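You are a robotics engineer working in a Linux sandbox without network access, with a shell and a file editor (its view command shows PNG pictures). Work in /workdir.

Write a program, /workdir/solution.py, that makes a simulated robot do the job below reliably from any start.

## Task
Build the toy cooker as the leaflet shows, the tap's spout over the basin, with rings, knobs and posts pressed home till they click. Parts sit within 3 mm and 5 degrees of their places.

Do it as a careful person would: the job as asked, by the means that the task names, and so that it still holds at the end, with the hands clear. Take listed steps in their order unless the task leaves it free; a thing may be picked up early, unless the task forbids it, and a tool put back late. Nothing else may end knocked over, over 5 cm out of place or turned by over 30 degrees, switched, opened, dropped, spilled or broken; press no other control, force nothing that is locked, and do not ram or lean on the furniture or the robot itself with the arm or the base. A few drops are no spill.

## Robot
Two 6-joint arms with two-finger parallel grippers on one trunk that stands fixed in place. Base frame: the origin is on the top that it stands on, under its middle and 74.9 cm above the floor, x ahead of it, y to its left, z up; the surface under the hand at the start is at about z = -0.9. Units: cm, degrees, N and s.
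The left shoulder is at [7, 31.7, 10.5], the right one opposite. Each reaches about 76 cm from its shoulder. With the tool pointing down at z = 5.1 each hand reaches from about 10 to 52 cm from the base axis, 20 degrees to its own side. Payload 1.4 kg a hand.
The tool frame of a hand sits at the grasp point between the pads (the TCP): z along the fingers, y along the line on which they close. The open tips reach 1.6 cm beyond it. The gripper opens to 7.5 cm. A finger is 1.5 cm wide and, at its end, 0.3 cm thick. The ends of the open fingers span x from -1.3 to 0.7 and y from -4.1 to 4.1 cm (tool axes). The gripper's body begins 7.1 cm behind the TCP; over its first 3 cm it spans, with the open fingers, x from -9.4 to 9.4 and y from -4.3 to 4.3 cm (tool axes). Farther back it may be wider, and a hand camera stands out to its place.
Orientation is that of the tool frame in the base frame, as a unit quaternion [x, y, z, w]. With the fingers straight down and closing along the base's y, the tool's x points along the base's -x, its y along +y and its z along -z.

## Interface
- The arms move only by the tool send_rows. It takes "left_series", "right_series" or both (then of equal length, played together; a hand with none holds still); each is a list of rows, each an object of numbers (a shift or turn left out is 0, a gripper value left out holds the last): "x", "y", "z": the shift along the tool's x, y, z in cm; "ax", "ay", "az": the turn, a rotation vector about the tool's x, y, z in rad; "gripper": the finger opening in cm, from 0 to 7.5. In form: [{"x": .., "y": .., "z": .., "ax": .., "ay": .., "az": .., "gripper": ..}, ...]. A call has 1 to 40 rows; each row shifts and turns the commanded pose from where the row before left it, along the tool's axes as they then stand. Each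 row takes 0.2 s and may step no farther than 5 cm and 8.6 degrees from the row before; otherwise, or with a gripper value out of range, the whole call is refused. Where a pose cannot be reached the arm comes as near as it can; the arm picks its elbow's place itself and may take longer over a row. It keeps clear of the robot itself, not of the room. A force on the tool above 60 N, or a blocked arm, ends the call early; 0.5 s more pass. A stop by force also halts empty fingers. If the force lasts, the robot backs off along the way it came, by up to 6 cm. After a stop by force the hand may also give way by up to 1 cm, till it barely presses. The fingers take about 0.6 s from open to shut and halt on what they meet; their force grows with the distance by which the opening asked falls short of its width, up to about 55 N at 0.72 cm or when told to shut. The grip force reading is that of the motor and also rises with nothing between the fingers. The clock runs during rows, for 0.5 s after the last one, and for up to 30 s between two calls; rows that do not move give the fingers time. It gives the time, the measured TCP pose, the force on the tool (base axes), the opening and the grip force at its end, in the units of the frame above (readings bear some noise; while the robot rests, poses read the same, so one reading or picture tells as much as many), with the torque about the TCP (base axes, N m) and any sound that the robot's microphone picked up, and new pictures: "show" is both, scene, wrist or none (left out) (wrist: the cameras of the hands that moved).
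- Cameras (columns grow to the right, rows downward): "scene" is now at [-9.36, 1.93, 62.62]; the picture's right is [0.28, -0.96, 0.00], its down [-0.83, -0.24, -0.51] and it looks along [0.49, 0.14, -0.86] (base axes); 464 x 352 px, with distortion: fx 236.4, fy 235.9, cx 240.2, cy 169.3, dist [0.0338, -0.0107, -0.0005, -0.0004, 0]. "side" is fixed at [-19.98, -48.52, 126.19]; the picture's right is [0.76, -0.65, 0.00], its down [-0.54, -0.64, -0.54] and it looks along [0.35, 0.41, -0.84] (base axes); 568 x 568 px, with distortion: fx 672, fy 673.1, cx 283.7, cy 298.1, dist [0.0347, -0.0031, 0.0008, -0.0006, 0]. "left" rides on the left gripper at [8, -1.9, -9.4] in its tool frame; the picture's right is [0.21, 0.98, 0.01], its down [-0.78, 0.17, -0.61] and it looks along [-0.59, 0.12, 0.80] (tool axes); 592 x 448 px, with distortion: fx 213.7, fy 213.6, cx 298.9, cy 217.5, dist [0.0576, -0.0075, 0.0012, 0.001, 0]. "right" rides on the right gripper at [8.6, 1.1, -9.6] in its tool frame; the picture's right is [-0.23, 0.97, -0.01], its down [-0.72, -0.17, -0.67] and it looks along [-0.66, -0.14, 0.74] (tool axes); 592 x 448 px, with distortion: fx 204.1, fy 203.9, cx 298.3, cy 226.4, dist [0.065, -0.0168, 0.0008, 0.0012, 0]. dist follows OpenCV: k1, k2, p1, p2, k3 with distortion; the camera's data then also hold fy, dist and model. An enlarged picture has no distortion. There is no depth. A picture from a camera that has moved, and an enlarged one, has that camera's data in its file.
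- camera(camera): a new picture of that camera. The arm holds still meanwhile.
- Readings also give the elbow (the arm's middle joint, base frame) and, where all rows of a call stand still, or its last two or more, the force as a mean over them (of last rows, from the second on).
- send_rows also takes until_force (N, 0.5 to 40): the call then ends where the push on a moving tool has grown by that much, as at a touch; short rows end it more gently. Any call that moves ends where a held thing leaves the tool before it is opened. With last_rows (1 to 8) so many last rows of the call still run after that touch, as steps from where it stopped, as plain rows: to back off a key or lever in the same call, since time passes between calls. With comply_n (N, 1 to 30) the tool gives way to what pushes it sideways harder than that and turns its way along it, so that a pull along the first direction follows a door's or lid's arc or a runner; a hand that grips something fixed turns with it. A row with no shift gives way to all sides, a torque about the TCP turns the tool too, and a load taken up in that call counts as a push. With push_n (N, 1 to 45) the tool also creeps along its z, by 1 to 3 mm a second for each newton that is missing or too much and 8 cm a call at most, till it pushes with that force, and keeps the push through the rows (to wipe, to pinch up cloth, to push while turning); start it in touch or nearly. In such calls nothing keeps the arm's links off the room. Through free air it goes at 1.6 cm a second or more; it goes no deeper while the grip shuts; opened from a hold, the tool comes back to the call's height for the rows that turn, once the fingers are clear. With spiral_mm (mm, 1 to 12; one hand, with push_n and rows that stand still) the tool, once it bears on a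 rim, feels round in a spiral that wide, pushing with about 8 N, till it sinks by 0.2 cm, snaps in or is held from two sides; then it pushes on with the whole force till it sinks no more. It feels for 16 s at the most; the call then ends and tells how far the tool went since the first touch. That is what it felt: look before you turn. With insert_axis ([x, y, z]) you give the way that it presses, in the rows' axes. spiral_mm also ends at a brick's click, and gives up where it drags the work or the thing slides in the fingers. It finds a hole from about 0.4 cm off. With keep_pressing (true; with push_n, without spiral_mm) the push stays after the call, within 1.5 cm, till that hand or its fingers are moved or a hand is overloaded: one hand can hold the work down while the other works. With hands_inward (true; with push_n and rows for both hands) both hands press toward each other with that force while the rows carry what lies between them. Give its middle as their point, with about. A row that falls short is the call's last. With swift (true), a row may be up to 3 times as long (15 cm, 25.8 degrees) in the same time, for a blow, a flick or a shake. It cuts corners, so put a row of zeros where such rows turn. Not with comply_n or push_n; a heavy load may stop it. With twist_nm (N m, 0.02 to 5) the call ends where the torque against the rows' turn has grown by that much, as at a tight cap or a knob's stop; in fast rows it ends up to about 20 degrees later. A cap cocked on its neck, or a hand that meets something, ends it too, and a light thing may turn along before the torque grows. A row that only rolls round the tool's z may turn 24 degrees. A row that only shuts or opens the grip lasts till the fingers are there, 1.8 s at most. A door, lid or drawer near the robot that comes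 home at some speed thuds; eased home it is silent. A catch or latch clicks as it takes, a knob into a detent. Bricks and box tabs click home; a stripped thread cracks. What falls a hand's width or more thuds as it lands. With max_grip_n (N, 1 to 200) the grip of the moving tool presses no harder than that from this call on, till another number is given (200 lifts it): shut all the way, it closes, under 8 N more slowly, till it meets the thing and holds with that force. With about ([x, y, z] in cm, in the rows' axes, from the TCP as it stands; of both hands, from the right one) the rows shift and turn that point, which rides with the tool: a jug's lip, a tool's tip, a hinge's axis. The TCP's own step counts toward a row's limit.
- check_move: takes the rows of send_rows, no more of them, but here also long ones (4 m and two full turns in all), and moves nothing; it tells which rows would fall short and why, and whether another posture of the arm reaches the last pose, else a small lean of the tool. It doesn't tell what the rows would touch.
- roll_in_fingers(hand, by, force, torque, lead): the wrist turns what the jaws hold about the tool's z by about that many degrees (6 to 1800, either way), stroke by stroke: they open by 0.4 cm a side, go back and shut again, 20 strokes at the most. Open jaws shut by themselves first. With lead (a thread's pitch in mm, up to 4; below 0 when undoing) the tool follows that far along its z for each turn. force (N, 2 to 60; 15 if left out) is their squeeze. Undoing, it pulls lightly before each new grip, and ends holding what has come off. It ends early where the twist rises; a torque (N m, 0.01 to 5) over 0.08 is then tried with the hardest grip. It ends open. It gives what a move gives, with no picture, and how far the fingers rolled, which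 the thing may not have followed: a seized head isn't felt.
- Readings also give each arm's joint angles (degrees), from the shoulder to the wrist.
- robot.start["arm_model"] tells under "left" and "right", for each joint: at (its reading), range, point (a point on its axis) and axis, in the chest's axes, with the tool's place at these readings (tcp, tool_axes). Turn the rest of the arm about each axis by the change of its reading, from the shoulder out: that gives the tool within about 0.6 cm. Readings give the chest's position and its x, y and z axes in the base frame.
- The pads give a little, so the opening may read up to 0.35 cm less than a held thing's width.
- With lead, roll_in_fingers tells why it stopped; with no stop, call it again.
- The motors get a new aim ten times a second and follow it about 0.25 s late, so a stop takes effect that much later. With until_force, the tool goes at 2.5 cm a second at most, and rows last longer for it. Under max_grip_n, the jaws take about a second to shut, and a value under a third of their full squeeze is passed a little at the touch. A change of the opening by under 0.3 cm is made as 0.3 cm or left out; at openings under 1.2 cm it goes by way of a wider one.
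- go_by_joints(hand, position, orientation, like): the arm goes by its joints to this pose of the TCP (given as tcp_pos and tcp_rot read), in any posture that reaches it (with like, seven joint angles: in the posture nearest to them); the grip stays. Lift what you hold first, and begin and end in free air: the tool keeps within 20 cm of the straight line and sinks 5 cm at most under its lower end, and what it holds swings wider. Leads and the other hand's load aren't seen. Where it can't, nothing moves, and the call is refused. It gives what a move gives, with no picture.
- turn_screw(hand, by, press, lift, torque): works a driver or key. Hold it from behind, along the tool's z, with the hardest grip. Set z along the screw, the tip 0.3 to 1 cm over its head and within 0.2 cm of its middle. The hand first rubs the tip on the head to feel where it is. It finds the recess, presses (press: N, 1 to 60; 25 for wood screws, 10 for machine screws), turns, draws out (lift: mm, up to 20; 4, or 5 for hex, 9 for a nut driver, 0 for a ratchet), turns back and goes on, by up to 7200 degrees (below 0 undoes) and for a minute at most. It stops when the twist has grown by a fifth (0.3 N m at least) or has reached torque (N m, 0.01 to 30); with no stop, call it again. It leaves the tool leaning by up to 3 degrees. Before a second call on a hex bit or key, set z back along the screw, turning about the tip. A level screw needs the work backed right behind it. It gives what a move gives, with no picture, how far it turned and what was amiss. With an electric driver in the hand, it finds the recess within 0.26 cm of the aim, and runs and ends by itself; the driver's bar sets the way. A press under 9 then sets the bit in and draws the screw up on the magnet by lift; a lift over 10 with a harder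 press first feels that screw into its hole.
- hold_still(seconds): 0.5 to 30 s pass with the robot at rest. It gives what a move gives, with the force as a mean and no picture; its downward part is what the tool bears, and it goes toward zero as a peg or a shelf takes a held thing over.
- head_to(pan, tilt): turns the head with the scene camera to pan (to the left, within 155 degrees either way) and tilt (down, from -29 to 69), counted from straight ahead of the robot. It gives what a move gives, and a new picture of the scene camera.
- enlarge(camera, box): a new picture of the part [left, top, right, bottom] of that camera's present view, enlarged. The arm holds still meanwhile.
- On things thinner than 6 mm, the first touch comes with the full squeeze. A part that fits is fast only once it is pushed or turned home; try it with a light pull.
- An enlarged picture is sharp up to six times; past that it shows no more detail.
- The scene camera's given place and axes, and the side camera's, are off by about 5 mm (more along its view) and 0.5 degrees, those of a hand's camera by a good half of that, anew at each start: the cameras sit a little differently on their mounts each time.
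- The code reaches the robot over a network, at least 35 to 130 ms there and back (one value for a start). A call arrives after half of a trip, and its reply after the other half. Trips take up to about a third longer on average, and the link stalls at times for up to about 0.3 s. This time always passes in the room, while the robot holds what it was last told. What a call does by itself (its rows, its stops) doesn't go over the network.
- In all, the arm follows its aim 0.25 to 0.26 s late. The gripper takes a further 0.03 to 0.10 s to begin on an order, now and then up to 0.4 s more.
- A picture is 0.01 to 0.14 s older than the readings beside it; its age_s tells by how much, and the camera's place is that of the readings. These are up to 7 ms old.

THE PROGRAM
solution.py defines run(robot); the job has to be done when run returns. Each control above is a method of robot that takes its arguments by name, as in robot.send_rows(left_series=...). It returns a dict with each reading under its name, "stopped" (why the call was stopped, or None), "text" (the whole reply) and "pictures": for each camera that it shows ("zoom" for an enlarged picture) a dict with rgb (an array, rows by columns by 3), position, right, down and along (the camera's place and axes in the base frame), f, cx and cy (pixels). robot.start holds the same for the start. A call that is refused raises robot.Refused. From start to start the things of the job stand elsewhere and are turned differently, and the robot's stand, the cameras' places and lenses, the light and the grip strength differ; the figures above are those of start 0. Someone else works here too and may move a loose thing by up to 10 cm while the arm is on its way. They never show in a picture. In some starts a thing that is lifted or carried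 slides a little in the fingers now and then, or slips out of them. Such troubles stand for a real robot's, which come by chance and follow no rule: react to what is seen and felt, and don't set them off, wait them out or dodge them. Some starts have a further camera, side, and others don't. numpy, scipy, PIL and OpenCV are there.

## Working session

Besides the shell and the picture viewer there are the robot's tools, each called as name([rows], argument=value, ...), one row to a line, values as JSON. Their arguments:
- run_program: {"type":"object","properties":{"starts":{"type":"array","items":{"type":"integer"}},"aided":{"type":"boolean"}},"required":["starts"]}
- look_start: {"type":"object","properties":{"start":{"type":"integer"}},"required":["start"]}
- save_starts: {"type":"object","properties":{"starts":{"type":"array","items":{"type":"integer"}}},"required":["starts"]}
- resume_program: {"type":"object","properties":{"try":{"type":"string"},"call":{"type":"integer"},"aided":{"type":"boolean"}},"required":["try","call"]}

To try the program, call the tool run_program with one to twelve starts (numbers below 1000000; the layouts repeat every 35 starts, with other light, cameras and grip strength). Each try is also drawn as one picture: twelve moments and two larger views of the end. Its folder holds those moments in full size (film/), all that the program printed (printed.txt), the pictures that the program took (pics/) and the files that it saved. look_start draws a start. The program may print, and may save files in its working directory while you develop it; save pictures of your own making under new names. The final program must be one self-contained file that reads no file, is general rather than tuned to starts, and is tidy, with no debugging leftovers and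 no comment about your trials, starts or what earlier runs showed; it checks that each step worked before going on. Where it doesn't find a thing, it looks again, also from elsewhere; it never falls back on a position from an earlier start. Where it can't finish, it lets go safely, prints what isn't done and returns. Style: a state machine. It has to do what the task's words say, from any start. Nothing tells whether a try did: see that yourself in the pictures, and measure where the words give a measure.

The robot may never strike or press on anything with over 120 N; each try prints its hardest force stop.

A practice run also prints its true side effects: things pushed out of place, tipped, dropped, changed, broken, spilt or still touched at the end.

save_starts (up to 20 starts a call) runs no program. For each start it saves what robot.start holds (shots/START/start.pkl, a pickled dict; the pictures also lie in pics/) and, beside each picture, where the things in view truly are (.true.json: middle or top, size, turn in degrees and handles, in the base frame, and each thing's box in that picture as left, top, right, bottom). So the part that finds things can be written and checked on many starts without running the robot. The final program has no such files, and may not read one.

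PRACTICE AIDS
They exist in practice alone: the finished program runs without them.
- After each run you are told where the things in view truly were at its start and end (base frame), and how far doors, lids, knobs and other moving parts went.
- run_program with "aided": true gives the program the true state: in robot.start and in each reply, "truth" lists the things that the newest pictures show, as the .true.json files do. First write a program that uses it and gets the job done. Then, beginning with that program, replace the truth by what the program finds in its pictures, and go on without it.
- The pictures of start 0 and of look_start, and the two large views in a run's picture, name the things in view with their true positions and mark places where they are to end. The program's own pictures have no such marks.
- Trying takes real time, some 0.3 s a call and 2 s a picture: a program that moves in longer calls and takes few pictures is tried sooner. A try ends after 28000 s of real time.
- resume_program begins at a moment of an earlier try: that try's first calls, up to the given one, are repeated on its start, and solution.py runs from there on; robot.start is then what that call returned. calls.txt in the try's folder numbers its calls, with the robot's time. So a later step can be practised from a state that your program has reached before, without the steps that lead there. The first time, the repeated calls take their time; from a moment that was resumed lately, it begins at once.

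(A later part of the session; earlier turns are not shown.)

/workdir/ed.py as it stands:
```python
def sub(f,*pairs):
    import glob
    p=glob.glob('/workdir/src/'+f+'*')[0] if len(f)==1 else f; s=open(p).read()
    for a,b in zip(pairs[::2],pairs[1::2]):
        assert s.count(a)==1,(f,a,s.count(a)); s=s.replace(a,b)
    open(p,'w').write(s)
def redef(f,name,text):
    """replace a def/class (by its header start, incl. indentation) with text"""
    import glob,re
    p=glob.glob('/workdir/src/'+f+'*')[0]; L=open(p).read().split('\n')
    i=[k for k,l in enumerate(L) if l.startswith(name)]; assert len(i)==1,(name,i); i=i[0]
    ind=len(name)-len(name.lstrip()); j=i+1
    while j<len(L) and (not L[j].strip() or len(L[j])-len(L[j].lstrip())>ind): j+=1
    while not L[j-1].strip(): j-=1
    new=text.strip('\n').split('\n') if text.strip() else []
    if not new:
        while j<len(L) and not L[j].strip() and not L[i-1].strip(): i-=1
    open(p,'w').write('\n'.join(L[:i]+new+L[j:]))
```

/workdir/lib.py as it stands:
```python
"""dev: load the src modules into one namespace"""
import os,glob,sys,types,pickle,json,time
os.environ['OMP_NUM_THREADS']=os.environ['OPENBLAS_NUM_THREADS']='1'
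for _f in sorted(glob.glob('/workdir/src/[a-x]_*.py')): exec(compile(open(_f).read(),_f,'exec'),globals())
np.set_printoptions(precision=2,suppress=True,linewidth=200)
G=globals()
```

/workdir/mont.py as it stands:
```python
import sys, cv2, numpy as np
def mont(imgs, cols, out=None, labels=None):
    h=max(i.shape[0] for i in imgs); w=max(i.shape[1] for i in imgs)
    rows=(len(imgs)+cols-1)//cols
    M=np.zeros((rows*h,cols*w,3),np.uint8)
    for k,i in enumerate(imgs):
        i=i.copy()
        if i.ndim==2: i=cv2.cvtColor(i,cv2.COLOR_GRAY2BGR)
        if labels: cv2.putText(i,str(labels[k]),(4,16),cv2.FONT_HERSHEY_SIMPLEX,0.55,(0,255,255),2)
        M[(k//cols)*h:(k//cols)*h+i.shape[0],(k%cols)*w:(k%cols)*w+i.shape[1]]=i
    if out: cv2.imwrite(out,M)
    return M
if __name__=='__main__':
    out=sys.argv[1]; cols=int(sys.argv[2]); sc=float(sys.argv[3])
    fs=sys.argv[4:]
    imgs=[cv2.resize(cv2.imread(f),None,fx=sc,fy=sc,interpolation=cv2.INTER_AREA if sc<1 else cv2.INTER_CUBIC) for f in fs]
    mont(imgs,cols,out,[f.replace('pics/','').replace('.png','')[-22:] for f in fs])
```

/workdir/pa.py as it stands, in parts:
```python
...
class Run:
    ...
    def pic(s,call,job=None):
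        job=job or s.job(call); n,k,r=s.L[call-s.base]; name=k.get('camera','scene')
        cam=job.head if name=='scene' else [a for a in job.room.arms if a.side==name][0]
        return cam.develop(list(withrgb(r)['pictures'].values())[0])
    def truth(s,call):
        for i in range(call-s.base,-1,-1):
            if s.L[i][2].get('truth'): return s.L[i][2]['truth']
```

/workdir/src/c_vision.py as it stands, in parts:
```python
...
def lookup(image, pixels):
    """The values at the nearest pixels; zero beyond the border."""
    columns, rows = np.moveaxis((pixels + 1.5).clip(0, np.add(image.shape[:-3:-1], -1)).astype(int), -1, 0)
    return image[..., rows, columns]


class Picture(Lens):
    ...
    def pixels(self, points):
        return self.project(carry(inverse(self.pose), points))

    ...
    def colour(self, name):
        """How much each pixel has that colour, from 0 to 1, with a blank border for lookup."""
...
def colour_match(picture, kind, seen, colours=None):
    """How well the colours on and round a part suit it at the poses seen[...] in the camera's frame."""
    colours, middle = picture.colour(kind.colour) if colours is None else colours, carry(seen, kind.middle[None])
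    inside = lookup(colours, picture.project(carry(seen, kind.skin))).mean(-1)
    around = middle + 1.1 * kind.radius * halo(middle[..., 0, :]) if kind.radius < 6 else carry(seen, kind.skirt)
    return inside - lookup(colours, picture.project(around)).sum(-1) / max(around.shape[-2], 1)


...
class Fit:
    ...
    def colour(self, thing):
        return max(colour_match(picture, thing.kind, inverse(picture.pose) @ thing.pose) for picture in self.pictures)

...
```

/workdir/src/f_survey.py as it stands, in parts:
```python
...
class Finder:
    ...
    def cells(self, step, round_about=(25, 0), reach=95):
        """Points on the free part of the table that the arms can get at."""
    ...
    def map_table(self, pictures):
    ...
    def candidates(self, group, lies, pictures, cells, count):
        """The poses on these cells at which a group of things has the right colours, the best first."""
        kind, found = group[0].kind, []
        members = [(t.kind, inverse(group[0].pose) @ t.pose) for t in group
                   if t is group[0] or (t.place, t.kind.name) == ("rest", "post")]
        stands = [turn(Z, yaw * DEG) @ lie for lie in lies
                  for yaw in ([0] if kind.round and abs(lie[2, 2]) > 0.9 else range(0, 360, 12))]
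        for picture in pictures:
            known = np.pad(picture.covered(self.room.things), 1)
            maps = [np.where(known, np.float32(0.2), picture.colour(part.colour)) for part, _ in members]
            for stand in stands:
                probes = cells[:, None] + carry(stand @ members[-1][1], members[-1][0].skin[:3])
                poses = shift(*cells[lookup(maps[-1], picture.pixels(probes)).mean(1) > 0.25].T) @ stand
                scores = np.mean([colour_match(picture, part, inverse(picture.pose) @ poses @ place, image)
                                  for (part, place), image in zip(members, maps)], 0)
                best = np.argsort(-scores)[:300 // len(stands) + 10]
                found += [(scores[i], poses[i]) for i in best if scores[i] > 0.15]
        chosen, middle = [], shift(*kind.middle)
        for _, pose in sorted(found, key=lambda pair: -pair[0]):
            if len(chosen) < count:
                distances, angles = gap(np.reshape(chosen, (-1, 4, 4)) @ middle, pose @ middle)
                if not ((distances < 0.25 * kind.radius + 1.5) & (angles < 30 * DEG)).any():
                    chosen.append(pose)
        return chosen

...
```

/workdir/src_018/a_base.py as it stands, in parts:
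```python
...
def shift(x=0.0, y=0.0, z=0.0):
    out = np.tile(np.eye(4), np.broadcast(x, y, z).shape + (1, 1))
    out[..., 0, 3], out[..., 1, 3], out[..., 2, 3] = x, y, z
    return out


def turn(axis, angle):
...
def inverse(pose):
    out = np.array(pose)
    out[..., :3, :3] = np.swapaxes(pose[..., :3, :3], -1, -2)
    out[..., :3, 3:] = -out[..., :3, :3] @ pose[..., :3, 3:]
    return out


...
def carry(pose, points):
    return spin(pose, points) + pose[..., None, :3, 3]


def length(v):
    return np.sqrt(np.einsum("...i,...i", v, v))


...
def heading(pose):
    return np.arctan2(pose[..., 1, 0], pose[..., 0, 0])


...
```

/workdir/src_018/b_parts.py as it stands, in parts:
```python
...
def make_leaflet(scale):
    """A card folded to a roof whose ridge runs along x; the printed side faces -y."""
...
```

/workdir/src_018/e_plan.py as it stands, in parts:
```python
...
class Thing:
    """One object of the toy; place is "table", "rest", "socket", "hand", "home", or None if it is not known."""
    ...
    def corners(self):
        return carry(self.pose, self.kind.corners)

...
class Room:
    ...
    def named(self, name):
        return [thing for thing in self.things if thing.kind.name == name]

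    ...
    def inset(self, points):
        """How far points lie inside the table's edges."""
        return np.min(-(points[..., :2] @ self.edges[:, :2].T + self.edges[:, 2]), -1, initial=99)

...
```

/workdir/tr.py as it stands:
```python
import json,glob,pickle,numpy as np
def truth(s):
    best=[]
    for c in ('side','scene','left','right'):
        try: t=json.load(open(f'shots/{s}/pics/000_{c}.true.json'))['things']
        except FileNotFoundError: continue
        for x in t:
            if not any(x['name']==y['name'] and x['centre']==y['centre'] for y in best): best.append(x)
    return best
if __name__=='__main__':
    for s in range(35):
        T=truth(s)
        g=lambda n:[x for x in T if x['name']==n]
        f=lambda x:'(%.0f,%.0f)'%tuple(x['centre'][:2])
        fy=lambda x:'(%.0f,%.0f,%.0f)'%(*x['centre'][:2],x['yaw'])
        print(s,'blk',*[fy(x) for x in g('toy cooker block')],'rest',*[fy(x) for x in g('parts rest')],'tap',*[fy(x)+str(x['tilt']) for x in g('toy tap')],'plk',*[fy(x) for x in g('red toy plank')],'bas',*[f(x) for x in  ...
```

```bash
cd /workdir && cat nt mc fd.py treg.py tplan.py | head -120; ./nt 018_start51 | grep -n -A60 "CHOSE post" | head -110 | cut -c1-170
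```

```text
#!/bin/bash
# nt run [from to] : condensed notes
f=/workdir/runs/$1/notes.txt
if [ -n "$2" ]; then awk -v a=$2 -v b=$3 '{n=substr($1,2)+0} n>=a&&n<=b' $f | grep -v '== ' | sed 's/  */ /g; s/\[ /[/g' | cut -c1-150
else grep -v '  enter\|  lower\|  push\|sight\|== \|at grasp\|width\|locate\|measure q\|  look\|HEARD\|SIZED\|left \[\|right \[' $f | sed 's/  */ /g; s/\[ /[/g; s/\[0. 0. 1.\]//' | cut -c1-150; fi
#!/usr/bin/env python3
"""mc cols width run:call[,call..] ...: montage of the pictures of calls"""
import sys,cv2; sys.path.insert(0,'/workdir')
from pa import *
from mont import mont
c,w=int(sys.argv[1]),int(sys.argv[2]); I=[];N=[]
for a in sys.argv[3:]:
    d,cs=a.split(':'); R=Run(d if 'start' in d else d.replace('_','_start'))
    for k in map(int,cs.split(',')):
        i=list(withrgb(R.L[k-R.base][2])['pictures'].values())[0]['rgb'][:,:,::-1]; f=min(w/i.shape[1],.76*w/i.shape[0])
        I.append(cv2.resize(i,None,fx=f,fy=f,interpolation=cv2.INTER_AREA if f<1 else cv2.INTER_CUBIC)); N.append('%s:%d'%(d,k))
mont(I,c,'/workdir/v/a.png',N)
"""fd.py: fit dims. groups: list of (pictures, thing, plays-maker, others)"""
from pa import *
def fitdims(make,D,keys,groups,prior=0.1,rounds=7,extra=None,reach=0.2):
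    d0=np.array([D[k] for k in keys]); n=len(keys)
    fits=[Fit(p,[t],pl,o) for p,t,pl,o in groups]
    def setd(v):
        for k,x in zip(keys,v): D[k]=float(x)
        ks={}
        for p,t,pl,o in groups:
            if t.kind.scale not in ks: ks[t.kind.scale]=make(t.kind.scale)
            t.kind=ks[t.kind.scale]
    d=d0.copy()
    for it in range(rounds):
        setd(d); obs=[]
        for fi,f in enumerate(fits):
            for p,t,pts,nr in f.sights(f.things,4000):
                eye=(inverse(t.pose)@p.pose)[:3,3]; allp=t.kind.outline(eye)[0]; idx=length(pts[:,None]-allp).argmin(1)
                th=carry(inverse(p.pose)@t.pose,pts); u=p.project(th); pc=p.focal[0]/th[:,2]
                o,c=p.seek(u,nr,np.clip(reach*.75**it*pc,2,14)); obs.append((fi,p,t,eye,idx,len(allp),u+o[:,None]*nr,nr,np.sqrt(c)/np.hypot(.5,.01*pc)))
        base=[t.kind.outline(eye)[0][idx] for fi,p,t,eye,idx,*_ in obs]; der=[]
        for j in range(n):
            for e in (1e-5,-1e-5):
                setd(d+e*np.eye(n)[j]); o=[t.kind.outline(eye)[0] for fi,p,t,eye,*_ in obs]
                if all(len(a)==b[5] for a,b in zip(o,obs)): break
            der.append([(a[b[4]]-c)/e for a,b,c in zip(o,obs,base)])
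        setd(d); cuts=np.cumsum([n]+[len(f.values) for f in fits])
        def res(x):
            out=[(x[:n]-d0)/prior,x[n:]]
            if extra: out.append(np.array(extra(dict(D,**dict(zip(keys,x[:n])))))/0.003)
            for i,(fi,p,t,eye,idx,_,u,nr,w) in enumerate(obs):
                pts=base[i]+sum((x[j]-d[j])*der[j][i] for j in range(n))
                r=w*((p.project(carry(fits[fi].seen(p,t,x[cuts[fi]:cuts[fi+1]]),pts))-u)*nr).sum(1); k=max(3*.7**it,1)
                out.append(np.sign(r)*k*np.sqrt(np.log1p((r/k)**2)))
            return np.concatenate(out)
        s=least_squares(res,np.concatenate([d]+[f.values for f in fits]),method='lm',max_nfev=600); x=s.x; d=x[:n]
        for i,f in enumerate(fits): f.adopt(x[cuts[i]:cuts[i+1]])
    setd(d); sd=np.sqrt(np.diag(np.linalg.inv(s.jac.T@s.jac)))[:n]
    print(', '.join('%s=%.3f(%.3f)'%a for a in zip(keys,d,sd)))
    for f in fits: f.polish(0.05,1); print('q %.2f'%f.quality(f.things[0]),G['change'](f,f.things[0]))
    return fits
def show(fits,out='/workdir/v/a.png',cols=3,size=520,margin=0.5):
    ims=[]
    for f in fits:
        for p,t,pts,nr in f.sights(f.things[-1:],4000):
            u=p.pixels(carry(t.pose,pts)); c0=(u.min(0)+u.max(0))/2; w=np.ptp(u,axis=0).max()*1.15; k=size/w
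            M=np.array([[k,0,size/2-k*c0[0]],[0,k,size/2-k*c0[1]]]); im=cv2.warpAffine(p.rgb[:,:,::-1],M,(size,size),flags=cv2.INTER_CUBIC)
            d,c=p.seek(u,nr,np.full(len(u),3.0))
            for a,dd,cc in zip(u@M[:,:2].T+M[:,2],d,c): cv2.circle(im,tuple(np.round(a*16).astype(int)),18,(0,255,0) if cc>.4 and abs(dd)<1.2 else (255,0,255),-1,cv2.LINE_AA,4)
            ims.append(im)
    from mont import mont; mont(ims,cols,out)
"""treg.py run what(locate|measure) [filter]: redo recorded fits with the current code"""
from fd import *
import re
def redo(R,c,what):
    a=c
    while R.L[a-1-R.base][0] in ('camera','enlarge','head_to'): a-=1
    job=R.job(a-1); pics=[R.pic(i,job) for i in range(a,c+1) if R.L[i-R.base][0]!='head_to']
    arm=[x for x in job.room.arms if x.side==R.L[a-R.base][1]['camera']][0]; o=job.room.other(arm)
    if len(pics)==4: o.aim=o.q
    if arm.load: arm.load.pose=arm.tool@arm.grip
    q=list(pics)
    for cam in job.room.arms+[job.head]: cam.look=cam.zoom=lambda *x:q.pop(0)
    if what=='locate' and not any(R.L[i-R.base][1].get('camera')=='scene' for i in range(a,c+1)):
        h=max(i for i in range(a) if R.L[i-R.base][0]=='head_to' and abs(R.L[i-R.base][1]['pan']-5)<.1); job.head.zoom=lambda *x:R.pic(h)
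    out=[]; G['note']=lambda *x:out.append(' '.join(map(str,x))); G['overlay']=lambda fit,name:setattr(job,'fit',fit)
    try:
        if what=='locate': job.handling.locate(arm,job.room.block if job.state.name=='ARRANGE' else job.thing)
        else: job.handling.measure(arm,job.thing,job.on_block)
    except G['Trouble'] as e: out.append('TROUBLE '+str(e))
    return job,out
short=lambda s:re.sub(r' +',' ',s.replace('locate','').replace('measure',''))
if __name__=='__main__':
  for d in sorted(glob.glob('/workdir/runs/%s*'%sys.argv[1])):
    R=Run(d); old={}
    for l in open(d+'/notes.txt'):
        w=l.split()
        if len(w)>2 and w[2]==sys.argv[2] and re.search((sys.argv[3:]or[''])[0],l): old.setdefault(int(w[0][1:]),[]).append(' '.join(w[3:8]))
    for c in old:
        job,out=redo(R,c,sys.argv[2]); print(d[-2:],c,job.thing and job.thing.kind.name,old[c][0],'=>',short(' | '.join(out)),flush=True)
from lib import *
from tr import truth
def world(s):
    Tt=truth(s); g=lambda n:[x for x in Tt if x['name']==n]
    b=g('toy cooker block')[0]; sc=b['size'][0]/27; z0=b['foot_top_z'][0]; K=make_kinds(sc); room=Room(); room.table=z0
    def at(t,kind,lie=0,dz=0,dy=0): return shift(*t['centre'][:2],z0+dz)@turn(Z,(t['yaw']+dy)*DEG)
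    names={'toy cooker block':'block','parts rest':'rest','toy sink basin':'basin','toy tap':'tap','toy hob ring':'ring','red toy knob':'red knob','blue toy knob':'blue knob','grooved post':'post','tiled back board':'board','red toy plank':'plank'}
    H=np.zeros(room.CELLS[:2]); P=grid(np.arange(room.CELLS[0]),np.arange(room.CELLS[1]),[0])+room.CORNER
    for t in Tt:
        if t['name'] in names:
            k=K[names[t['name']]]; M=at(t,k)
            if k.name in('post','board'): room.things.append(Thing(k,shift(z=.6*sc)@M,'rest'))
            else: room.things.append(Thing(k,M@k.lies[(2 if s==8 else s%2) if k.name=='tap' else 0]))
        elif t['name']=='leaflet': room.things.append(Thing(make_leaflet(t['size'][0]/42),at(t,0)))
        else:
            l=carry(inverse(at(t,0)),P); H[((abs(l[:,0])<t['size'][0]/2)&(abs(l[:,1])<t['size'][1]/2)).reshape(H.shape)]=t['size'][2]+3
    room.set_clutter(H)
    R=types.SimpleNamespace(start=pickle.load(open(f"/workdir/shots/{s}/start.pkl","rb"))); room.arms=[Arm(R,room,h) for h in ARM_BASES]
    for a in room.arms: a.read_q=a.aim=STOWED
    return room,K,sc
if __name__=='__main__':
  for s in (map(int,sys.argv[1:]) if sys.argv[1:] else range(35)):
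    t0=time.time(); room,K,sc=world(s); pl=Planner(room); blk=[t for t in room.things if t.kind.name=='block'][0]; out=[]
    c0=pl.building_cost(blk,blk.pose,STEPS); P=pl.better_stand(blk,STEPS); pre='%3.0f'%c0
77:[623 90] CHOSE post 1.5 left 4 home tilt 10
78-[640 93] rest stays 0.28 271 [0.02 -0.02 -0.01 -0.01 0. -0.19]
79-[643 93] TROUBLE the post sticks in the rest
80-[654 93] confirm rest 0.55
81-[655 93] review tap 0.45 0.47
82-[655 93] review basin 0.61 0.70
83:[655 94] CHOSE post 2.0 left 43 home tilt 10
84-[673 96] rest stays 0.26 288 [0.06 0. -0.01 -0. -0. -0.07]
85-[676 96] TROUBLE the post sticks in the rest
86-[687 96] confirm rest 0.55
87-[688 96] review tap 0.44 0.47
88-[688 96] review basin 0.60 0.70
89:[688 97] CHOSE post 3.2 left 46 home tilt 20
90-[707 99] rest stays 0.21 274 [0.06 0.09 -0.01 -0.02 0.01 -0.46]
91-[710 99] TROUBLE the post sticks in the rest
92-[721 99] confirm rest 0.52
93-[722 99] review tap 0.43 0.47
94-[722 99] review basin 0.60 0.70
95:[722 100] CHOSE post 4.5 left 7 home tilt 20
96-[743 102] rest stays 0.28 296 [0.04 0.04 -0. -0.01 0. -0.19]
97-[746 102] TROUBLE the post sticks in the rest
98-[757 102] confirm rest 0.52
99-[758 102] review tap 0.44 0.47
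100-[758 102] review basin 0.62 0.70
101:[758 103] CHOSE post 1.4 left 7 home tilt 20
102-[775 104] rest stays 0.34 211 [-0.01 -0.02 -0.01 -0. 0. 0.03]
103-[778 104] TROUBLE the post sticks in the rest
104-[789 105] confirm rest 0.55
105-[790 105] review tap 0.46 0.47
106-[790 105] review basin 0.62 0.70
107:[790 105] CHOSE post 1.7 left 4 home tilt 10
108-[810 107] rest stays 0.35 220 [0.12 0.01 -0.06 -0. 0.01 0.2 ]
109-[813 107] TROUBLE the post sticks in the rest
110-[824 108] confirm rest 0.52
111-[825 108] review tap 0.46 0.47
112-[825 108] review basin 0.62 0.70
113:[825 108] CHOSE post 1.9 left 6 home tilt 20
114-[845 110] rest stays 0.36 208 [-0. 0.11 -0.01 -0.01 0.01 -0.06]
115-[848 110] TROUBLE the post sticks in the rest
116-[859 111] confirm rest 0.52
117-[860 111] review tap 0.45 0.47
118-[860 111] review basin 0.62 0.70
119:[860 111] CHOSE post 4.8 left 10 home tilt 30
120-[880 113] rest stays 0.34 216 [0.11 0.03 -0.01 -0.01 0.01 0.33]
121-[883 113] TROUBLE the post sticks in the rest
```

```bash
cd /workdir && ./nt 018_start51 623 643; ls runs/018_start51/ov | grep -i "stays\|63._loc" | head; ./mm 2 700 runs/018_start51/ov/639_stays_0.jpg runs/018_start51/ov/639_stays_1.jpg; grep -h "rest stays" runs/018*/notes.txt | cut -c1-60 | awk '{print $5,$6}' | tr '\n' ';'
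```

```text
[623 90] review tap 0.47 0.47
[623 90] review basin 0.62 0.70
[623 90] CHOSE post 1.5 left 4 home tilt 10
[628 91] locate post q 0.66 c 1.00 [-0.06 0.05 0.05 -0.02 -0.04 -0.01] ['0.23', '0.66', '0.81']
[633 92] locate post q 0.71 c 0.99 [-0.03 -0.03 0.01 -0.02 -0.01 -0. ] ['0.24', '0.71', '0.81']
[635 92] at grasp [0.01 -0.05 0. 0.15 -0.13 0.03]
[636 92] width 1.71 1.81 [0.03 -0.04 0.15 0.03 0.04 0.13]
[640 93] rest stays 0.28 271 [0.02 -0.02 -0.01 -0.01 0. -0.19]
[643 93] TROUBLE the post sticks in the rest
631_locate_0.jpg
631_locate_1.jpg
631_locate_2.jpg
639_stays_0.jpg
639_stays_1.jpg
672_stays_0.jpg
672_stays_1.jpg
705_stays_0.jpg
705_stays_1.jpg
742_stays_0.jpg
0.73 293;0.77 206;0.81 245;0.80 301;0.77 248;0.81 117;0.76 114;0.77 168;0.74 212;0.76 151;0.76 205;0.76 264;0.79 194;0.28 271;0.26 288;0.21 274;0.28 296;0.34 211;0.35 220;0.36 208;0.34 216;
```

View /workdir/v/a.png

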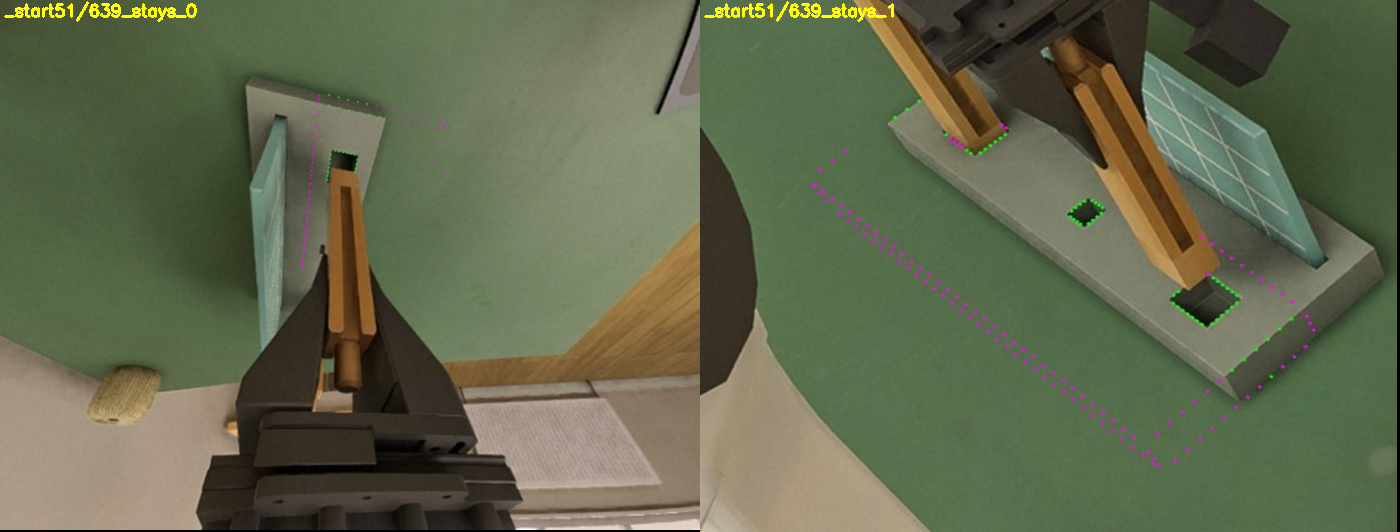

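```bash
cd /workdir && grep -n "rest" runs/018_start51/notes.txt | head -20 | cut -c1-150; grep -h "FOUND rest" runs/01[2-8]*/notes.txt | awk '{print $(NF-3)}' | tr '\n' ' '; grep -h "confirm rest" runs/01[2-8]*/notes.txt | awk '{print $NF}' | sort | uniq -c | tr '\n' ' '
```

```text
5:[20 4]   look rest [67.92  4.18] 0.09
6:[21 4]   look rest [38.48 41.37] 0.71
7:[21 4] FOUND rest [39.62 41.18] 0.71 [0. 0. 1.]
40:[84 24]   look rest [65.95  3.87] 0.10
41:[85 25]   look rest [65.95  0.78] 0.09
42:[86 26]   look rest [62.86 13.14] 0.11
43:[87 27]   look rest [70.58  6.96] 0.10
59:[97 36]   look rest [ -8.2  -53.29] 0.01
60:[98 37]   look rest [ -3.57 -54.83] 0.01
61:[99 38]   look rest [-12.84 -51.74] 0.03
62:[100 38]   look rest [  4.15 -56.38] 0.03
63:[106 39]   look rest [10.33 76.48] 0.02
64:[107 40]   look rest [ 7.24 78.03] 0.02
65:[108 41]   look rest [35.05 78.03] 0.11
66:[109 41]   look rest [27.33 79.57] 0.06
67:[113 43]   look rest [ 62.86 -34.75] 0.05
68:[114 44]   look rest [ 62.86 -27.02] 0.13
69:[115 44]   look rest [ 64.41 -40.93] 0.13
70:[116 45]   look rest [ 62.86 -44.02] 0.11
71:[119 46]   look rest [35.05 74.94] 0.07
0.78 0.77 0.78 0.80 0.81 0.76 0.78 0.79 0.79 0.79 0.73 0.74 0.43 0.81 0.83 0.81 0.80 0.80 0.82 0.81 0.70 0.38 0.39 0.81 0.81 0.81 0.82 0.74 0.74 0.73 0.74 0.81 0.70 0.76 0.62 0.62 0.77 0.78 0.75 0.77 0.81 0.74 0.75 0.53 0.72 0.73 0.69 0.68 0.74 0.74 0.71 0.42       1 0.01       1 0.03       1 0.27       1 0.45       2 0.49       1 0.50       3 0.51       7 0.52       3 0.55       3 0.68       5 0.69 
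```

```bash
cd /workdir && ./nt 018_start51 78 200 | grep -v "look rest" | head -50;  grep -n "FOUND rest" runs/01[2-8]*/notes.txt | awk '$(NF-3)<0.65' | cut -c1-120; ./mc 3 460 018_51:81,82,83,21,84,86
```

```text
[82 22] SIZED leaflet 0.29 [(array([65.18, 61.74]), np.float64(0.994))]
[83 23] look plank [31.65 -40.26] 0.62
[83 23] FOUND plank [32.38 -39.45] 0.62 [0. 0. 1.]
[88 27] look basin [23.75 -15.68] 0.81
[88 27] FOUND basin [22.96 -15.91] 0.81 [0. 0. 1.]
[89 27] look ring [13.4 -8.55] 0.75
[89 27] FOUND ring [13.56 -8.39] 0.75 [0. 0. 1.]
[90 28] look ring [35.78 -6.52] 0.71
[90 28] FOUND ring [35.41 -6.32] 0.71 [0. 0. 1.]
[91 29] look red knob [45.49 -22.01] 0.64
[91 29] FOUND red knob [46.26 -22.51] 0.64 [0. 0. 1.]
[92 29] look red knob [24.24 -28.48] 0.64
[92 29] FOUND red knob [25.58 -29.45] 0.64 [0. 0. 1.]
[93 30] look blue knob [31.63 -20.16] 0.59
[93 30] FOUND blue knob [32.73 -21.08] 0.59 [0. 0. 1.]
[94 35] look tap [58.73 28.66] 0.63
[94 35] FOUND tap [58.27 28.59] 0.63 [-1. 0. -0.05]
[122 49] FOUND rest [34.82 43.31] 0.42 [0. 0. 1.]
[125 51] CHOSE basin 1.6 left 2 home tilt 16
[128 52] locate basin q 0.82 c 0.87 [-0.09 0.05 0.02 0. 0. 0. ] ['0.82']
[132 52] locate basin q 0.79 c 0.90 [-0. -0.01 0.06 0. 0. 0. ] ['0.79']
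[133 52] at grasp [0.01 -0. -0.03 0.12 -0.12 0.04]
[134 52] width 5.55 5.63 [0.15 -0.01 0.26 -0. 0.27 0.09]
[140 52] measure q 0.82 0.73 n 358 278 blk [-0.04 0.02 0.01 -0.03 -0.05 -0.02] part [-0.01 -0. 0.13 -0.11 0.11 -0. ]
[144 53] measure q 0.83 0.77 n 311 277 blk [0. -0. -0.04 -0.03 -0.02 -0.06] part [-0.01 -0.02 0. 0.05 0.16 -0.03]
[145 53] enter [-0.07 -0.11 1.04 -0.22 0.39 -0.34] 0.10 [2.8 -2.4 2.1]
[146 53] enter [0. -0.01 0.92 0.06 0.11 -0.09] 0.04 [0.4 -0.3 0.2]
[147 53] enter [-0.03 -0.01 0.77 0.05 0.22 -0.07] 0.07 [-0.2 -0.2 -0.3]
[148 53] enter [0.06 0. 0.51 0.07 -0. -0.01] -0.01 [1.4 -1.4 0. ]
[149 53] enter [0.01 -0.01 0.29 0.02 -0.15 0.03] -0.05 [-0.3 -0.1 1.2]
[150 53] enter [0.02 -0.01 0.16 0.01 -0.15 0.06] 0.00 [0.5 -1.4 -0.1]
[151 53] enter [0.02 -0.01 -0.04 0.01 -0.15 0.06] -0.02 [-0.7 0.7 0.5]
[152 53] enter [0.04 0. -0.28 0.02 -0.25 0. ] 0.04 [1.4 -1.8 0.4]
[153 53] enter [-0.03 0.05 -0.53 -0.01 -0.15 0.08] 0.08 [-0.9 0.3 0. ]
[153 53] lower [-0.03 0.05 1.28 -0.01 -0.15 0.08] 0.08 [-0.9 0.3 0. ]
[154 53] lower [0.01 0.07 0.56 0.03 -0.36 0.09] 0.17 [-1.3 -0.2 1.3]
[155 53] lower [0. 0.05 0.48 0. -0.03 0.11] 0.39 [-1.4 1.5 2.4]
[156 53] lower [0.01 0.07 0.47 0.07 -0. 0.12] 0.68 [0.5 0.3 3.4]
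[157 53] lower [0.01 0.03 0.46 0.04 -0.14 0.11] 0.97 [1.2 0.5 5.9]
[158 53] lower [0.01 0.02 0.43 0.03 -0.14 0.09] 1.24 [-0.4 0.2 7.7]
[159 53] lower [0.01 -0.02 0.41 -0.09 -0.17 0. ] 1.52 [1.1 0.2 9.6]
[164 54] measure q 0.80 0.80 n 283 213 blk [-0.01 -0.04 -0. -0.02 -0.01 -0.04] part [0.02 -0.01 -0.04 0.07 -0.19 -0.01]
[170 54] measure q 0.84 0.83 n 231 269 blk [-0.04 -0.05 0.03 -0.03 -0. -0.04] part [-0.03 -0.01 0.01 -0.04 0.28 -0.04]
[170 54] SEATED basin 0.05 -0.02 0.3 False
[175 54] confirm ring 0.77
[176 54] confirm ring 0.72
[177 54] confirm red knob 0.64
[178 55] confirm red knob 0.66
[179 55] confirm blue knob 0.58
[180 55] confirm rest 0.49
runs/016_start36/notes.txt:569:[1003 174] FOUND rest [67.82 41.37] 0.43 [0. 0. 1.]
runs/016_start42/notes.txt:517:[878 140] FOUND rest [50.95 50.06] 0.38 [0. 0. 1.]
runs/016_start42/notes.txt:624:[1105 167] FOUND rest [47.42 49.22] 0.39 [0. 0. 1.]
runs/018_start38/notes.txt:7:[15 3] FOUND rest [42.9  24.28] 0.62 [0. 0. 1.]
runs/018_start38/notes.txt:41:[72 23] FOUND rest [43.97 24.68] 0.62 [0. 0. 1.]
runs/018_start46/notes.txt:101:[175 62] FOUND rest [20.05 43.76] 0.53 [0. 0. 1.]
runs/018_start51/notes.txt:75:[122 49] FOUND rest [34.82 43.31] 0.42 [0. 0. 1.]
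```

View /workdir/v/a.png

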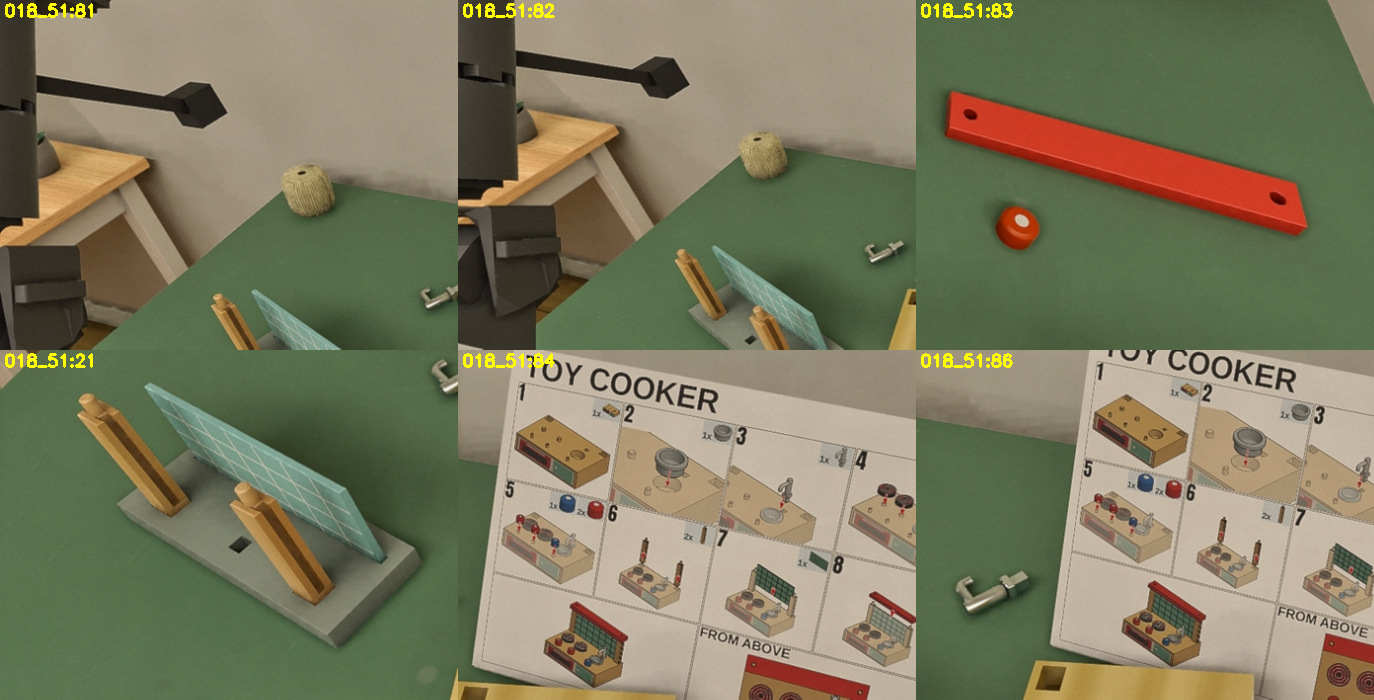

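```bash
cd /workdir && grep "SIZED leaflet" runs/01[4-8]*/notes.txt | sed 's/runs.//; s/.notes.txt//; s/array//; s/np.float64//; s/  */ /g' | cut -c1-90; cat tsurv0.py | head -40; cat rp.py lib.py
```

```text
015_start12:[13 2] SIZED leaflet 0.61 [(([ 61.23, -15.63]), (0.937))]
015_start12:[69 24] SIZED leaflet 0.59 [(([ 61.3 , -16.65]), (0.949))]
015_start27:[13 2] SIZED leaflet 0.69 [(([64.53, 8.73]), (0.961))]
015_start27:[70 23] SIZED leaflet 0.63 [(([66.23, 8.31]), (0.982))]
015_start4:[13 2] SIZED leaflet 0.67 [(([67.57, 16.54]), (0.957))]
015_start4:[70 23] SIZED leaflet 0.66 [(([67.11, 16.08]), (0.955))]
015_start5:[13 2] SIZED leaflet 0.62 [(([61.43, 3.86]), (1.034))]
015_start5:[69 23] SIZED leaflet 0.59 [(([60.68, 3.78]), (1.042))]
016_start35:[13 2] SIZED leaflet 0.77 [(([69.41, 17.49]), (0.967))]
016_start35:[70 24] SIZED leaflet 0.69 [(([69.53, 18.61]), (0.984))]
016_start36:[13 2] SIZED leaflet 0.54 [(([ 48.78, -17.34]), (0.986))]
016_start36:[69 23] SIZED leaflet 0.50 [(([ 48.55, -17.78]), (1.0))]
016_start37:[17 2] SIZED leaflet 0.48 [(([63.32, 16.78]), (1.009))]
016_start37:[76 24] SIZED leaflet 0.59 [(([63.19, 16.93]), (0.995))]
016_start41:[13 2] SIZED leaflet 0.65 [(([ 61.59, -16.17]), (0.913))]
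016_start41:[70 25] SIZED leaflet 0.57 [(([ 60.32, -16.92]), (0.926))]
016_start42:[13 2] SIZED leaflet 0.61 [(([68.63, 18.04]), (0.939))]
016_start42:[71 26] SIZED leaflet 0.61 [(([69.3 , 17.96]), (0.942))]
016_start43:[13 2] SIZED leaflet 0.69 [(([63.89, 12.25]), (1.02))]
016_start43:[22 5] SIZED leaflet 0.69 [(([64.02, 12.25]), (1.021))]
016_start43:[31 9] SIZED leaflet 0.69 [(([64.05, 12.24]), (1.021))]
016_start43:[88 32] SIZED leaflet 0.64 [(([63.91, 12.27]), (1.027))]
016_start61:[13 2] SIZED leaflet 0.56 [(([59.23, 7.81]), (0.924))]
016_start61:[43 12] SIZED leaflet 0.56 [(([58.28, 8.27]), (0.922))]
016_start61:[72 22] SIZED leaflet 0.54 [(([58.24, 8.42]), (0.921))]
016_start61:[101 32] SIZED leaflet 0.54 [(([58.13, 8.38]), (0.92))]
016_start61:[157 53] SIZED leaflet 0.54 [(([57.73, 8.55]), (0.925))]
016_start65:[18 2] SIZED leaflet 0.52 [(([70.24, 26.46]), (0.978))]
016_start65:[77 27] SIZED leaflet 0.55 [(([68.06, 25.81]), (0.985))]
018_start38:[13 1] SIZED leaflet 0.71 [(([67.95, 0.08]), (0.942))]
018_start38:[70 22] SIZED leaflet 0.65 [(([69.17, 0.27]), (0.951))]
018_start39:[13 1] SIZED leaflet 0.63 [(([69.24, 16.54]), (0.956))]
018_start39:[71 22] SIZED leaflet 0.65 [(([67.29, 16.04]), (0.957))]
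018_start40:[13 1] SIZED leaflet 0.65 [(([63.43, 3.59]), (1.051))]
018_start40:[69 21] SIZED leaflet 0.62 [(([60.62, 3.84]), (1.038))]
018_start44:[13 1] SIZED leaflet 0.63 [(([60.93, 7.89]), (0.974))]
018_start44:[77 22] SIZED leaflet 0.59 [(([62.41, 7.48]), (0.995))]
018_start45:[13 1] SIZED leaflet 0.62 [(([65.04, 7.21]), (0.943))]
018_start45:[71 19] SIZED leaflet 0.64 [(([65.3 , 7.93]), (0.954))]
018_start46:[16 2] SIZED leaflet 0.45 [(([57.14, 18.17]), (0.955))]
018_start46:[84 24] SIZED leaflet 0.28 [(([57.36, 17.47]), (0.948))]
018_start48:[13 1] SIZED leaflet 0.59 [(([64.86, -6.02]), (0.999))]
018_start48:[69 20] SIZED leaflet 0.53 [(([66.75, -6.34]), (1.011))]
018_start49:[13 1] SIZED leaflet 0.58 [(([65.53, 15.41]), (0.96))]
018_start49:[69 21] SIZED leaflet 0.60 [(([64.68, 14.98]), (0.96))]
018_start50:[13 2] SIZED leaflet 0.63 [(([65.83, 15.76]), (0.994))]
018_start50:[70 20] SIZED leaflet 0.61 [(([67.12, 16.45]), (1.005))]
018_start51:[19 2] SIZED leaflet 0.25 [(([74.38, 60.19]), (0.998))]
018_start51:[82 22] SIZED leaflet 0.29 [(([65.18, 61.74]), (0.994))]
from lib import *
exec(open('/workdir/dev.py').read())
from tr import truth
class Fake:
    def __init__(s,n): s.start=pickle.load(open(f'/workdir/shots/{n}/start.pkl','rb'))
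ims=[]
for s in map(int,sys.argv[1:]):
    R=Fake(s); room=Room(); room.table=-.4; room.arms=[Arm(R,room,h) for h in ARM_BASES]; head=Head(R,room); F=Finder(room)
    p=head.develop(R.start['pictures']['scene']); head.zoom=lambda *a:p
    t0=time.time(); F.map_table([p]); b,_,q=F.find_sized(make_block,[p],head); room.things.append(b); t1=time.time()
    l,_,ql=F.find_sized(make_leaflet,[p],head); room.things.append(l); K=make_kinds(b.kind.scale); t2=time.time()
    r=F.find([(K['rest'],np.eye(4))]+rest_places(K),K['rest'].lies,[p],head,0.3); t3=time.time()
    T=truth(s); g=lambda n:([x for x in T if x['name']==n]+[dict(centre=[0,0,0],yaw=0,size=[42])])[0]
    def e(t,n,L): x=g(n); return np.r_[t.pose[:2,3]-x['centre'][:2],(np.degrees(heading(t.pose))-x['yaw']+180)%360-180,t.kind.scale*L/x['size'][0]]
    print(s,'blk %.2f'%q,e(b,'toy cooker block',27),'leaf %.2f'%ql,e(l,'leaflet',42),'rest',r and e(r[0],'parts rest',25),'t %.1f %.1f %.1f'%(t1-t0,t2-t1,t3-t2))
    room.things+=r or []
    im=p.rgb[:,:,::-1].copy(); c=p.covered(room.things); im[c]=im[c]//2+(60,0,60)
    cl=grid(np.arange(-40,95,.5),np.arange(-100,100,.5),[room.table]); cl=cl[abs(room.inset(cl))<.3]
    for u in p.pixels(cl): cv2.circle(im,tuple(u.astype(int)),1,(0,255,255),-1)
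    C=lambda *n:(np.dstack([p.colour(k)[1:-1,1:-1] for k in n])*255).astype(np.uint8)
    ims+=[im,C('blue','table','red'),C('grey','teal','wood'),C('metal','metal','striped')]
from mont import mont
mont(ims[:16],4,'/workdir/v/m1.png')
"""dev: replay a run's log through the current code. rp.py rundir [extra files]"""
from lib import *
def readlog(d):
    L=[]
    with open(d+'/log.pkl','rb') as f:
        while True:
            try: L.append(pickle.load(f))
            except EOFError: break
    by={}
    for f in sorted(glob.glob(d+'/pics/*.png'),key=lambda f:int(os.path.basename(f).split('_')[0])): by.setdefault(f.split('_')[-1][:-4],[]).append(f)
    for n,k,r in L:
        for c,p in r.get('pictures',{}).items():
            if by.get(c): p['file']=by[c].pop(0)
    return L
def withrgb(r):
    r=dict(r); r['pictures']={c:dict(p,rgb=cv2.imread(p['file'])[:,:,::-1].copy()) for c,p in r.get('pictures',{}).items()}; return r
class End(BaseException): pass
class Replay:
    class Refused(Exception): pass
    def __init__(s,d,upto=10**9): s.L=readlog(os.path.abspath(d))[:upto+1]; s.i=0; s.start=withrgb(s.L[0][2])
    def __getattr__(s,n):
        def f(**k):
            s.i+=1
            if s.i>=len(s.L) or s.L[s.i][0]!=n: raise End('%d %s vs %s'%(s.i,n,s.L[s.i][0] if s.i<len(s.L) else None))
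            return withrgb(s.L[s.i][2])
        return f
def load(*extra):
    for f in sorted(glob.glob('/workdir/src/[y-z]_*.py'))+['/workdir/dev.py']+['/workdir/'+e for e in extra]: exec(compile(open(f).read(),f,'exec'),G)
    os.makedirs('/workdir/tmp',exist_ok=True); os.chdir('/workdir/tmp'); os.system('rm -rf notes.txt log.pkl ov')
if __name__=='__main__':
    R=Replay(sys.argv[1]); load(*sys.argv[2:])
    try: G['run'](R)
    except End as e: print('END',e)
    print(open('notes.txt').read()[-3000:])
"""dev: load the src modules into one namespace"""
import os,glob,sys,types,pickle,json,time
os.environ['OMP_NUM_THREADS']=os.environ['OPENBLAS_NUM_THREADS']='1'
for _f in sorted(glob.glob('/workdir/src/[a-x]_*.py')): exec(compile(open(_f).read(),_f,'exec'),globals())
np.set_printoptions(precision=2,suppress=True,linewidth=200)
G=globals()
```

```bash
cd /workdir && ./py <<'E'
from fd import *
from mont import mont
ims=[]
for d,c in (('018_start51',82),('018_start46',84)):
    R=Run(d); hs=[i for i in range(c-8,c) if R.L[i][0]=='head_to']; print(hs,[R.L[i][1] for i in hs])
    job=R.job(c)
    hs=[i for i in hs if abs(R.L[i][1]['tilt']-56)<.1]
    views=[R.pic(i) for i in hs]
    kind=make_leaflet(1.0); F=job.finder; F.map_table(views)
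    for p in F.candidates([Thing(kind,np.eye(4))],kind.lies,views,F.cells(2),10): print(p[:2,3],np.degrees(heading(p)),[round(float(colour_match(v,kind,inverse(v.pose)@p)),2) for v in views])
    p=views[0]; C=lambda *n:(np.dstack([p.colour(k)[1:-1,1:-1] for k in n])*255).astype(np.uint8)
    ims+=[p.rgb[:,:,::-1].copy(),C('grey','table','wood'),R.pic(c).rgb[:,:,::-1].copy()]
    print([ (t['centre'],t['yaw']) for t in R.truth(hs[0]) if t['name']=='leaflet'])
mont([cv2.resize(i,(464,352)) for i in ims],3,'/workdir/v/a.png')
E
```

```text
[74, 75, 76, 78, 80] [{'pan': 50.0, 'tilt': 56.0}, {'pan': -50.0, 'tilt': 56.0}, {'pan': 0.7345210342548154, 'tilt': 35.85499581412389}, {'pan': -6.357197419995472, 'tilt': 47.2336973168784}, {'pan': 4.1285470741451675, 'tilt': 42.40685777695727}]
[ 56. -53.] 84.0 [0.0, 0.72]
[56. -1.] -108.00000000000001 [0.75, 0.57]
[74. 59.] 168.0 [0.68, 0.0]
[ 58. -43.] 84.0 [0.0, 0.63]
[76. 39.] 84.0 [0.61, 0.0]
[ 60. -33.] 72.0 [0.0, 0.6]
[64.  5.] -131.99999999999997 [0.61, 0.24]
[78. 49.] 72.0 [0.58, 0.0]
[66. 61.] 168.0 [0.63, 0.0]
[54. -9.] -108.00000000000001 [0.39, 0.62]
[]
[76, 77, 79, 81, 83] [{'pan': -50.0, 'tilt': 56.0}, {'pan': 12.938056317186456, 'tilt': 36.73633607805383}, {'pan': -29.659109235995103, 'tilt': 34.370528344801635}, {'pan': 52.72973207994469, 'tilt': 50.234766774323276}, {'pan': 3.764034864905718, 'tilt': 36.65088923872164}]
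[ 52. -43.] 12.0 [0.62]
[ 68. -19.] 96.00000000000001 [0.57]
[ 60. -41.] 12.0 [0.55]
[ 68. -29.] 108.0 [0.54]
[62.  1.] -72.00000000000001 [0.43]
[66. -9.] 84.0 [0.52]
[ 68. -45.] -131.99999999999997 [0.5]
[ 72. -37.] 108.0 [0.49]
[74. -5.] -84.00000000000003 [0.49]
[ 40. -45.] 12.0 [0.44]
[]
```

View /workdir/v/a.png

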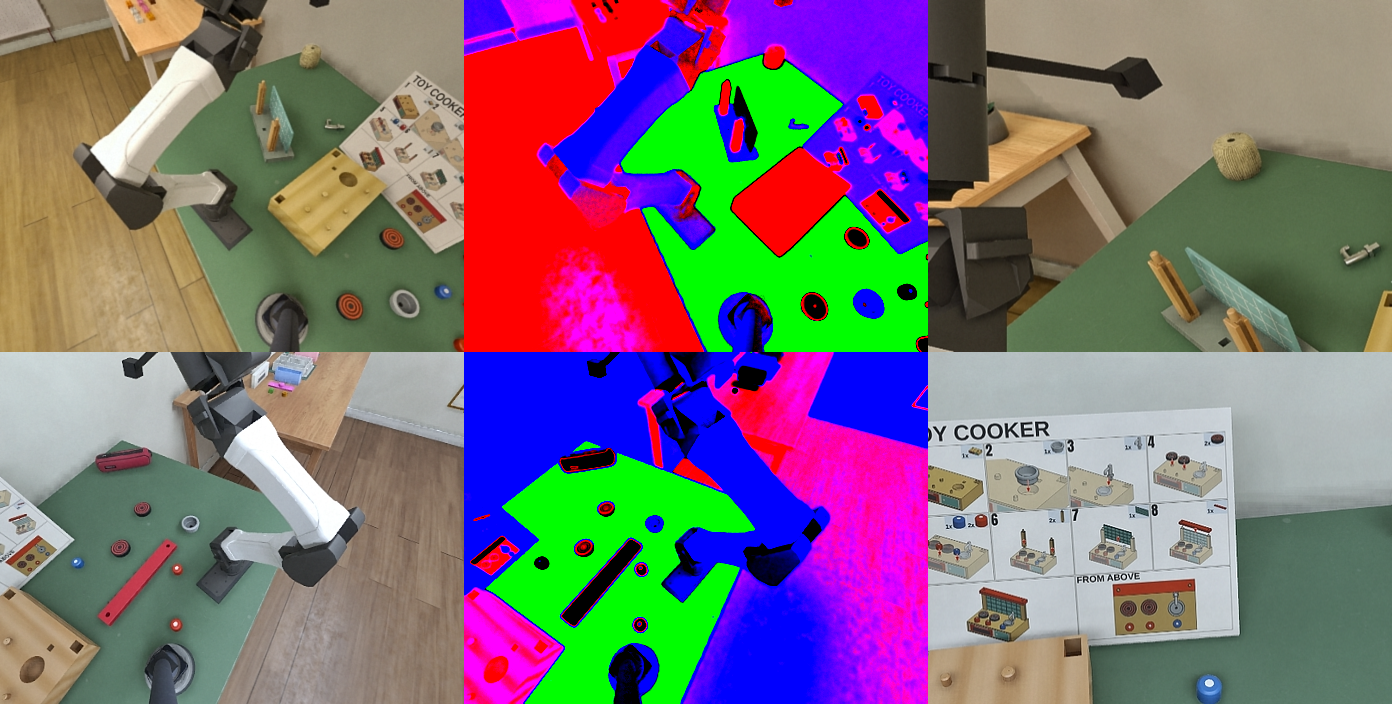

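```bash
cd /workdir && cat > tleaf.py <<'E'
from fd import *
from tr import truth
for d in sorted(glob.glob('/workdir/runs/01[2-8]_start*')):
    try: R=Run(d)
    except Exception as e: continue
    if R.base: continue
    s=int(d.split('start')[1])%35
    hs=[i for i in range(30) if R.L[i][0]=='head_to' and abs(R.L[i][1]['tilt']-56)<.1][:3]
    job=R.job(30); views=[R.pic(i) for i in hs]; F=job.finder; job.room.things=job.room.named('block')
    kind=make_leaflet(1.0); t=[x for x in truth(s) if x['name']=='leaflet']
    if not t: continue
    t=t[0]; t0=time.time()
    C=F.candidates([Thing(kind,np.eye(4))],kind.lies,views,F.cells(2),4)
    print(d[-11:],' | '.join('%4.1f %4.0f'%(length(p[:2,3]-t['centre'][:2]),(np.degrees(heading(p))-t['yaw']+180)%360-180) for p in C),'inset %.1f'%job.room.inset(Thing(make_leaflet(t['size'][0]/42),shift(*t['centre'])@turn(Z,t['yaw']*DEG)).corners).min(),'%.1f'%(time.time()-t0))
E
python3 - <<'E'
from ed import *
sub('f','''                poses = shift(*cells[lookup(maps[-1], picture.pixels(probes)).mean(1) > 0.25].T) @ stand
''','''                poses = shift(*cells[lookup(maps[-1], picture.pixels(probes)).mean(1) > 0.25].T) @ stand
                poses = poses[self.room.inset(carry(poses, kind.corners[:8])).min(1) > -3]
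''')
E
python3 tleaf.py
```

```text
Traceback (most recent call last):
  File "/workdir/tleaf.py", line 9, in <module>
    job=R.job(30); views=[R.pic(i) for i in hs]; F=job.finder; job.room.things=job.room.named('block')
                          ~~~~~^^^
  File "/workdir/pa.py", line 19, in pic
    return cam.develop(list(withrgb(r)['pictures'].values())[0])
           ~~~~~~~~~~~^^^^^^^^^^^^^^^^^^^^^^^^^^^^^^^^^^^^^^^^^^
  File "/workdir/src/d_arm.py", line 15, in develop
    pose = self.true_pose(given_pose(data), self.slack)
  File "/workdir/src/d_arm.py", line 50, in true_pose
    return self.base @ given @ twist(self.mount_error)
           ^^^^^^^^^
AttributeError: 'Head' object has no attribute 'base'
```

```bash
cd /workdir && sed -i 's/01\[2-8\]/01[3-8]/' tleaf.py && python3 tleaf.py 2>&1 | tail -45
```

```text
Traceback (most recent call last):
  File "/workdir/tleaf.py", line 9, in <module>
    job=R.job(30); views=[R.pic(i) for i in hs]; F=job.finder; job.room.things=job.room.named('block')
                          ~~~~~^^^
  File "/workdir/pa.py", line 19, in pic
    return cam.develop(list(withrgb(r)['pictures'].values())[0])
           ~~~~~~~~~~~^^^^^^^^^^^^^^^^^^^^^^^^^^^^^^^^^^^^^^^^^^
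  File "/workdir/src/d_arm.py", line 15, in develop
    pose = self.true_pose(given_pose(data), self.slack)
  File "/workdir/src/d_arm.py", line 50, in true_pose
    return self.base @ given @ twist(self.mount_error)
           ^^^^^^^^^
AttributeError: 'Head' object has no attribute 'base'
```

```bash
cd /workdir && sed -i 's/01\[3-8\]/01[5-8]/' tleaf.py && python3 tleaf.py 2>&1 | tail -45
```

```text
(no output)
```

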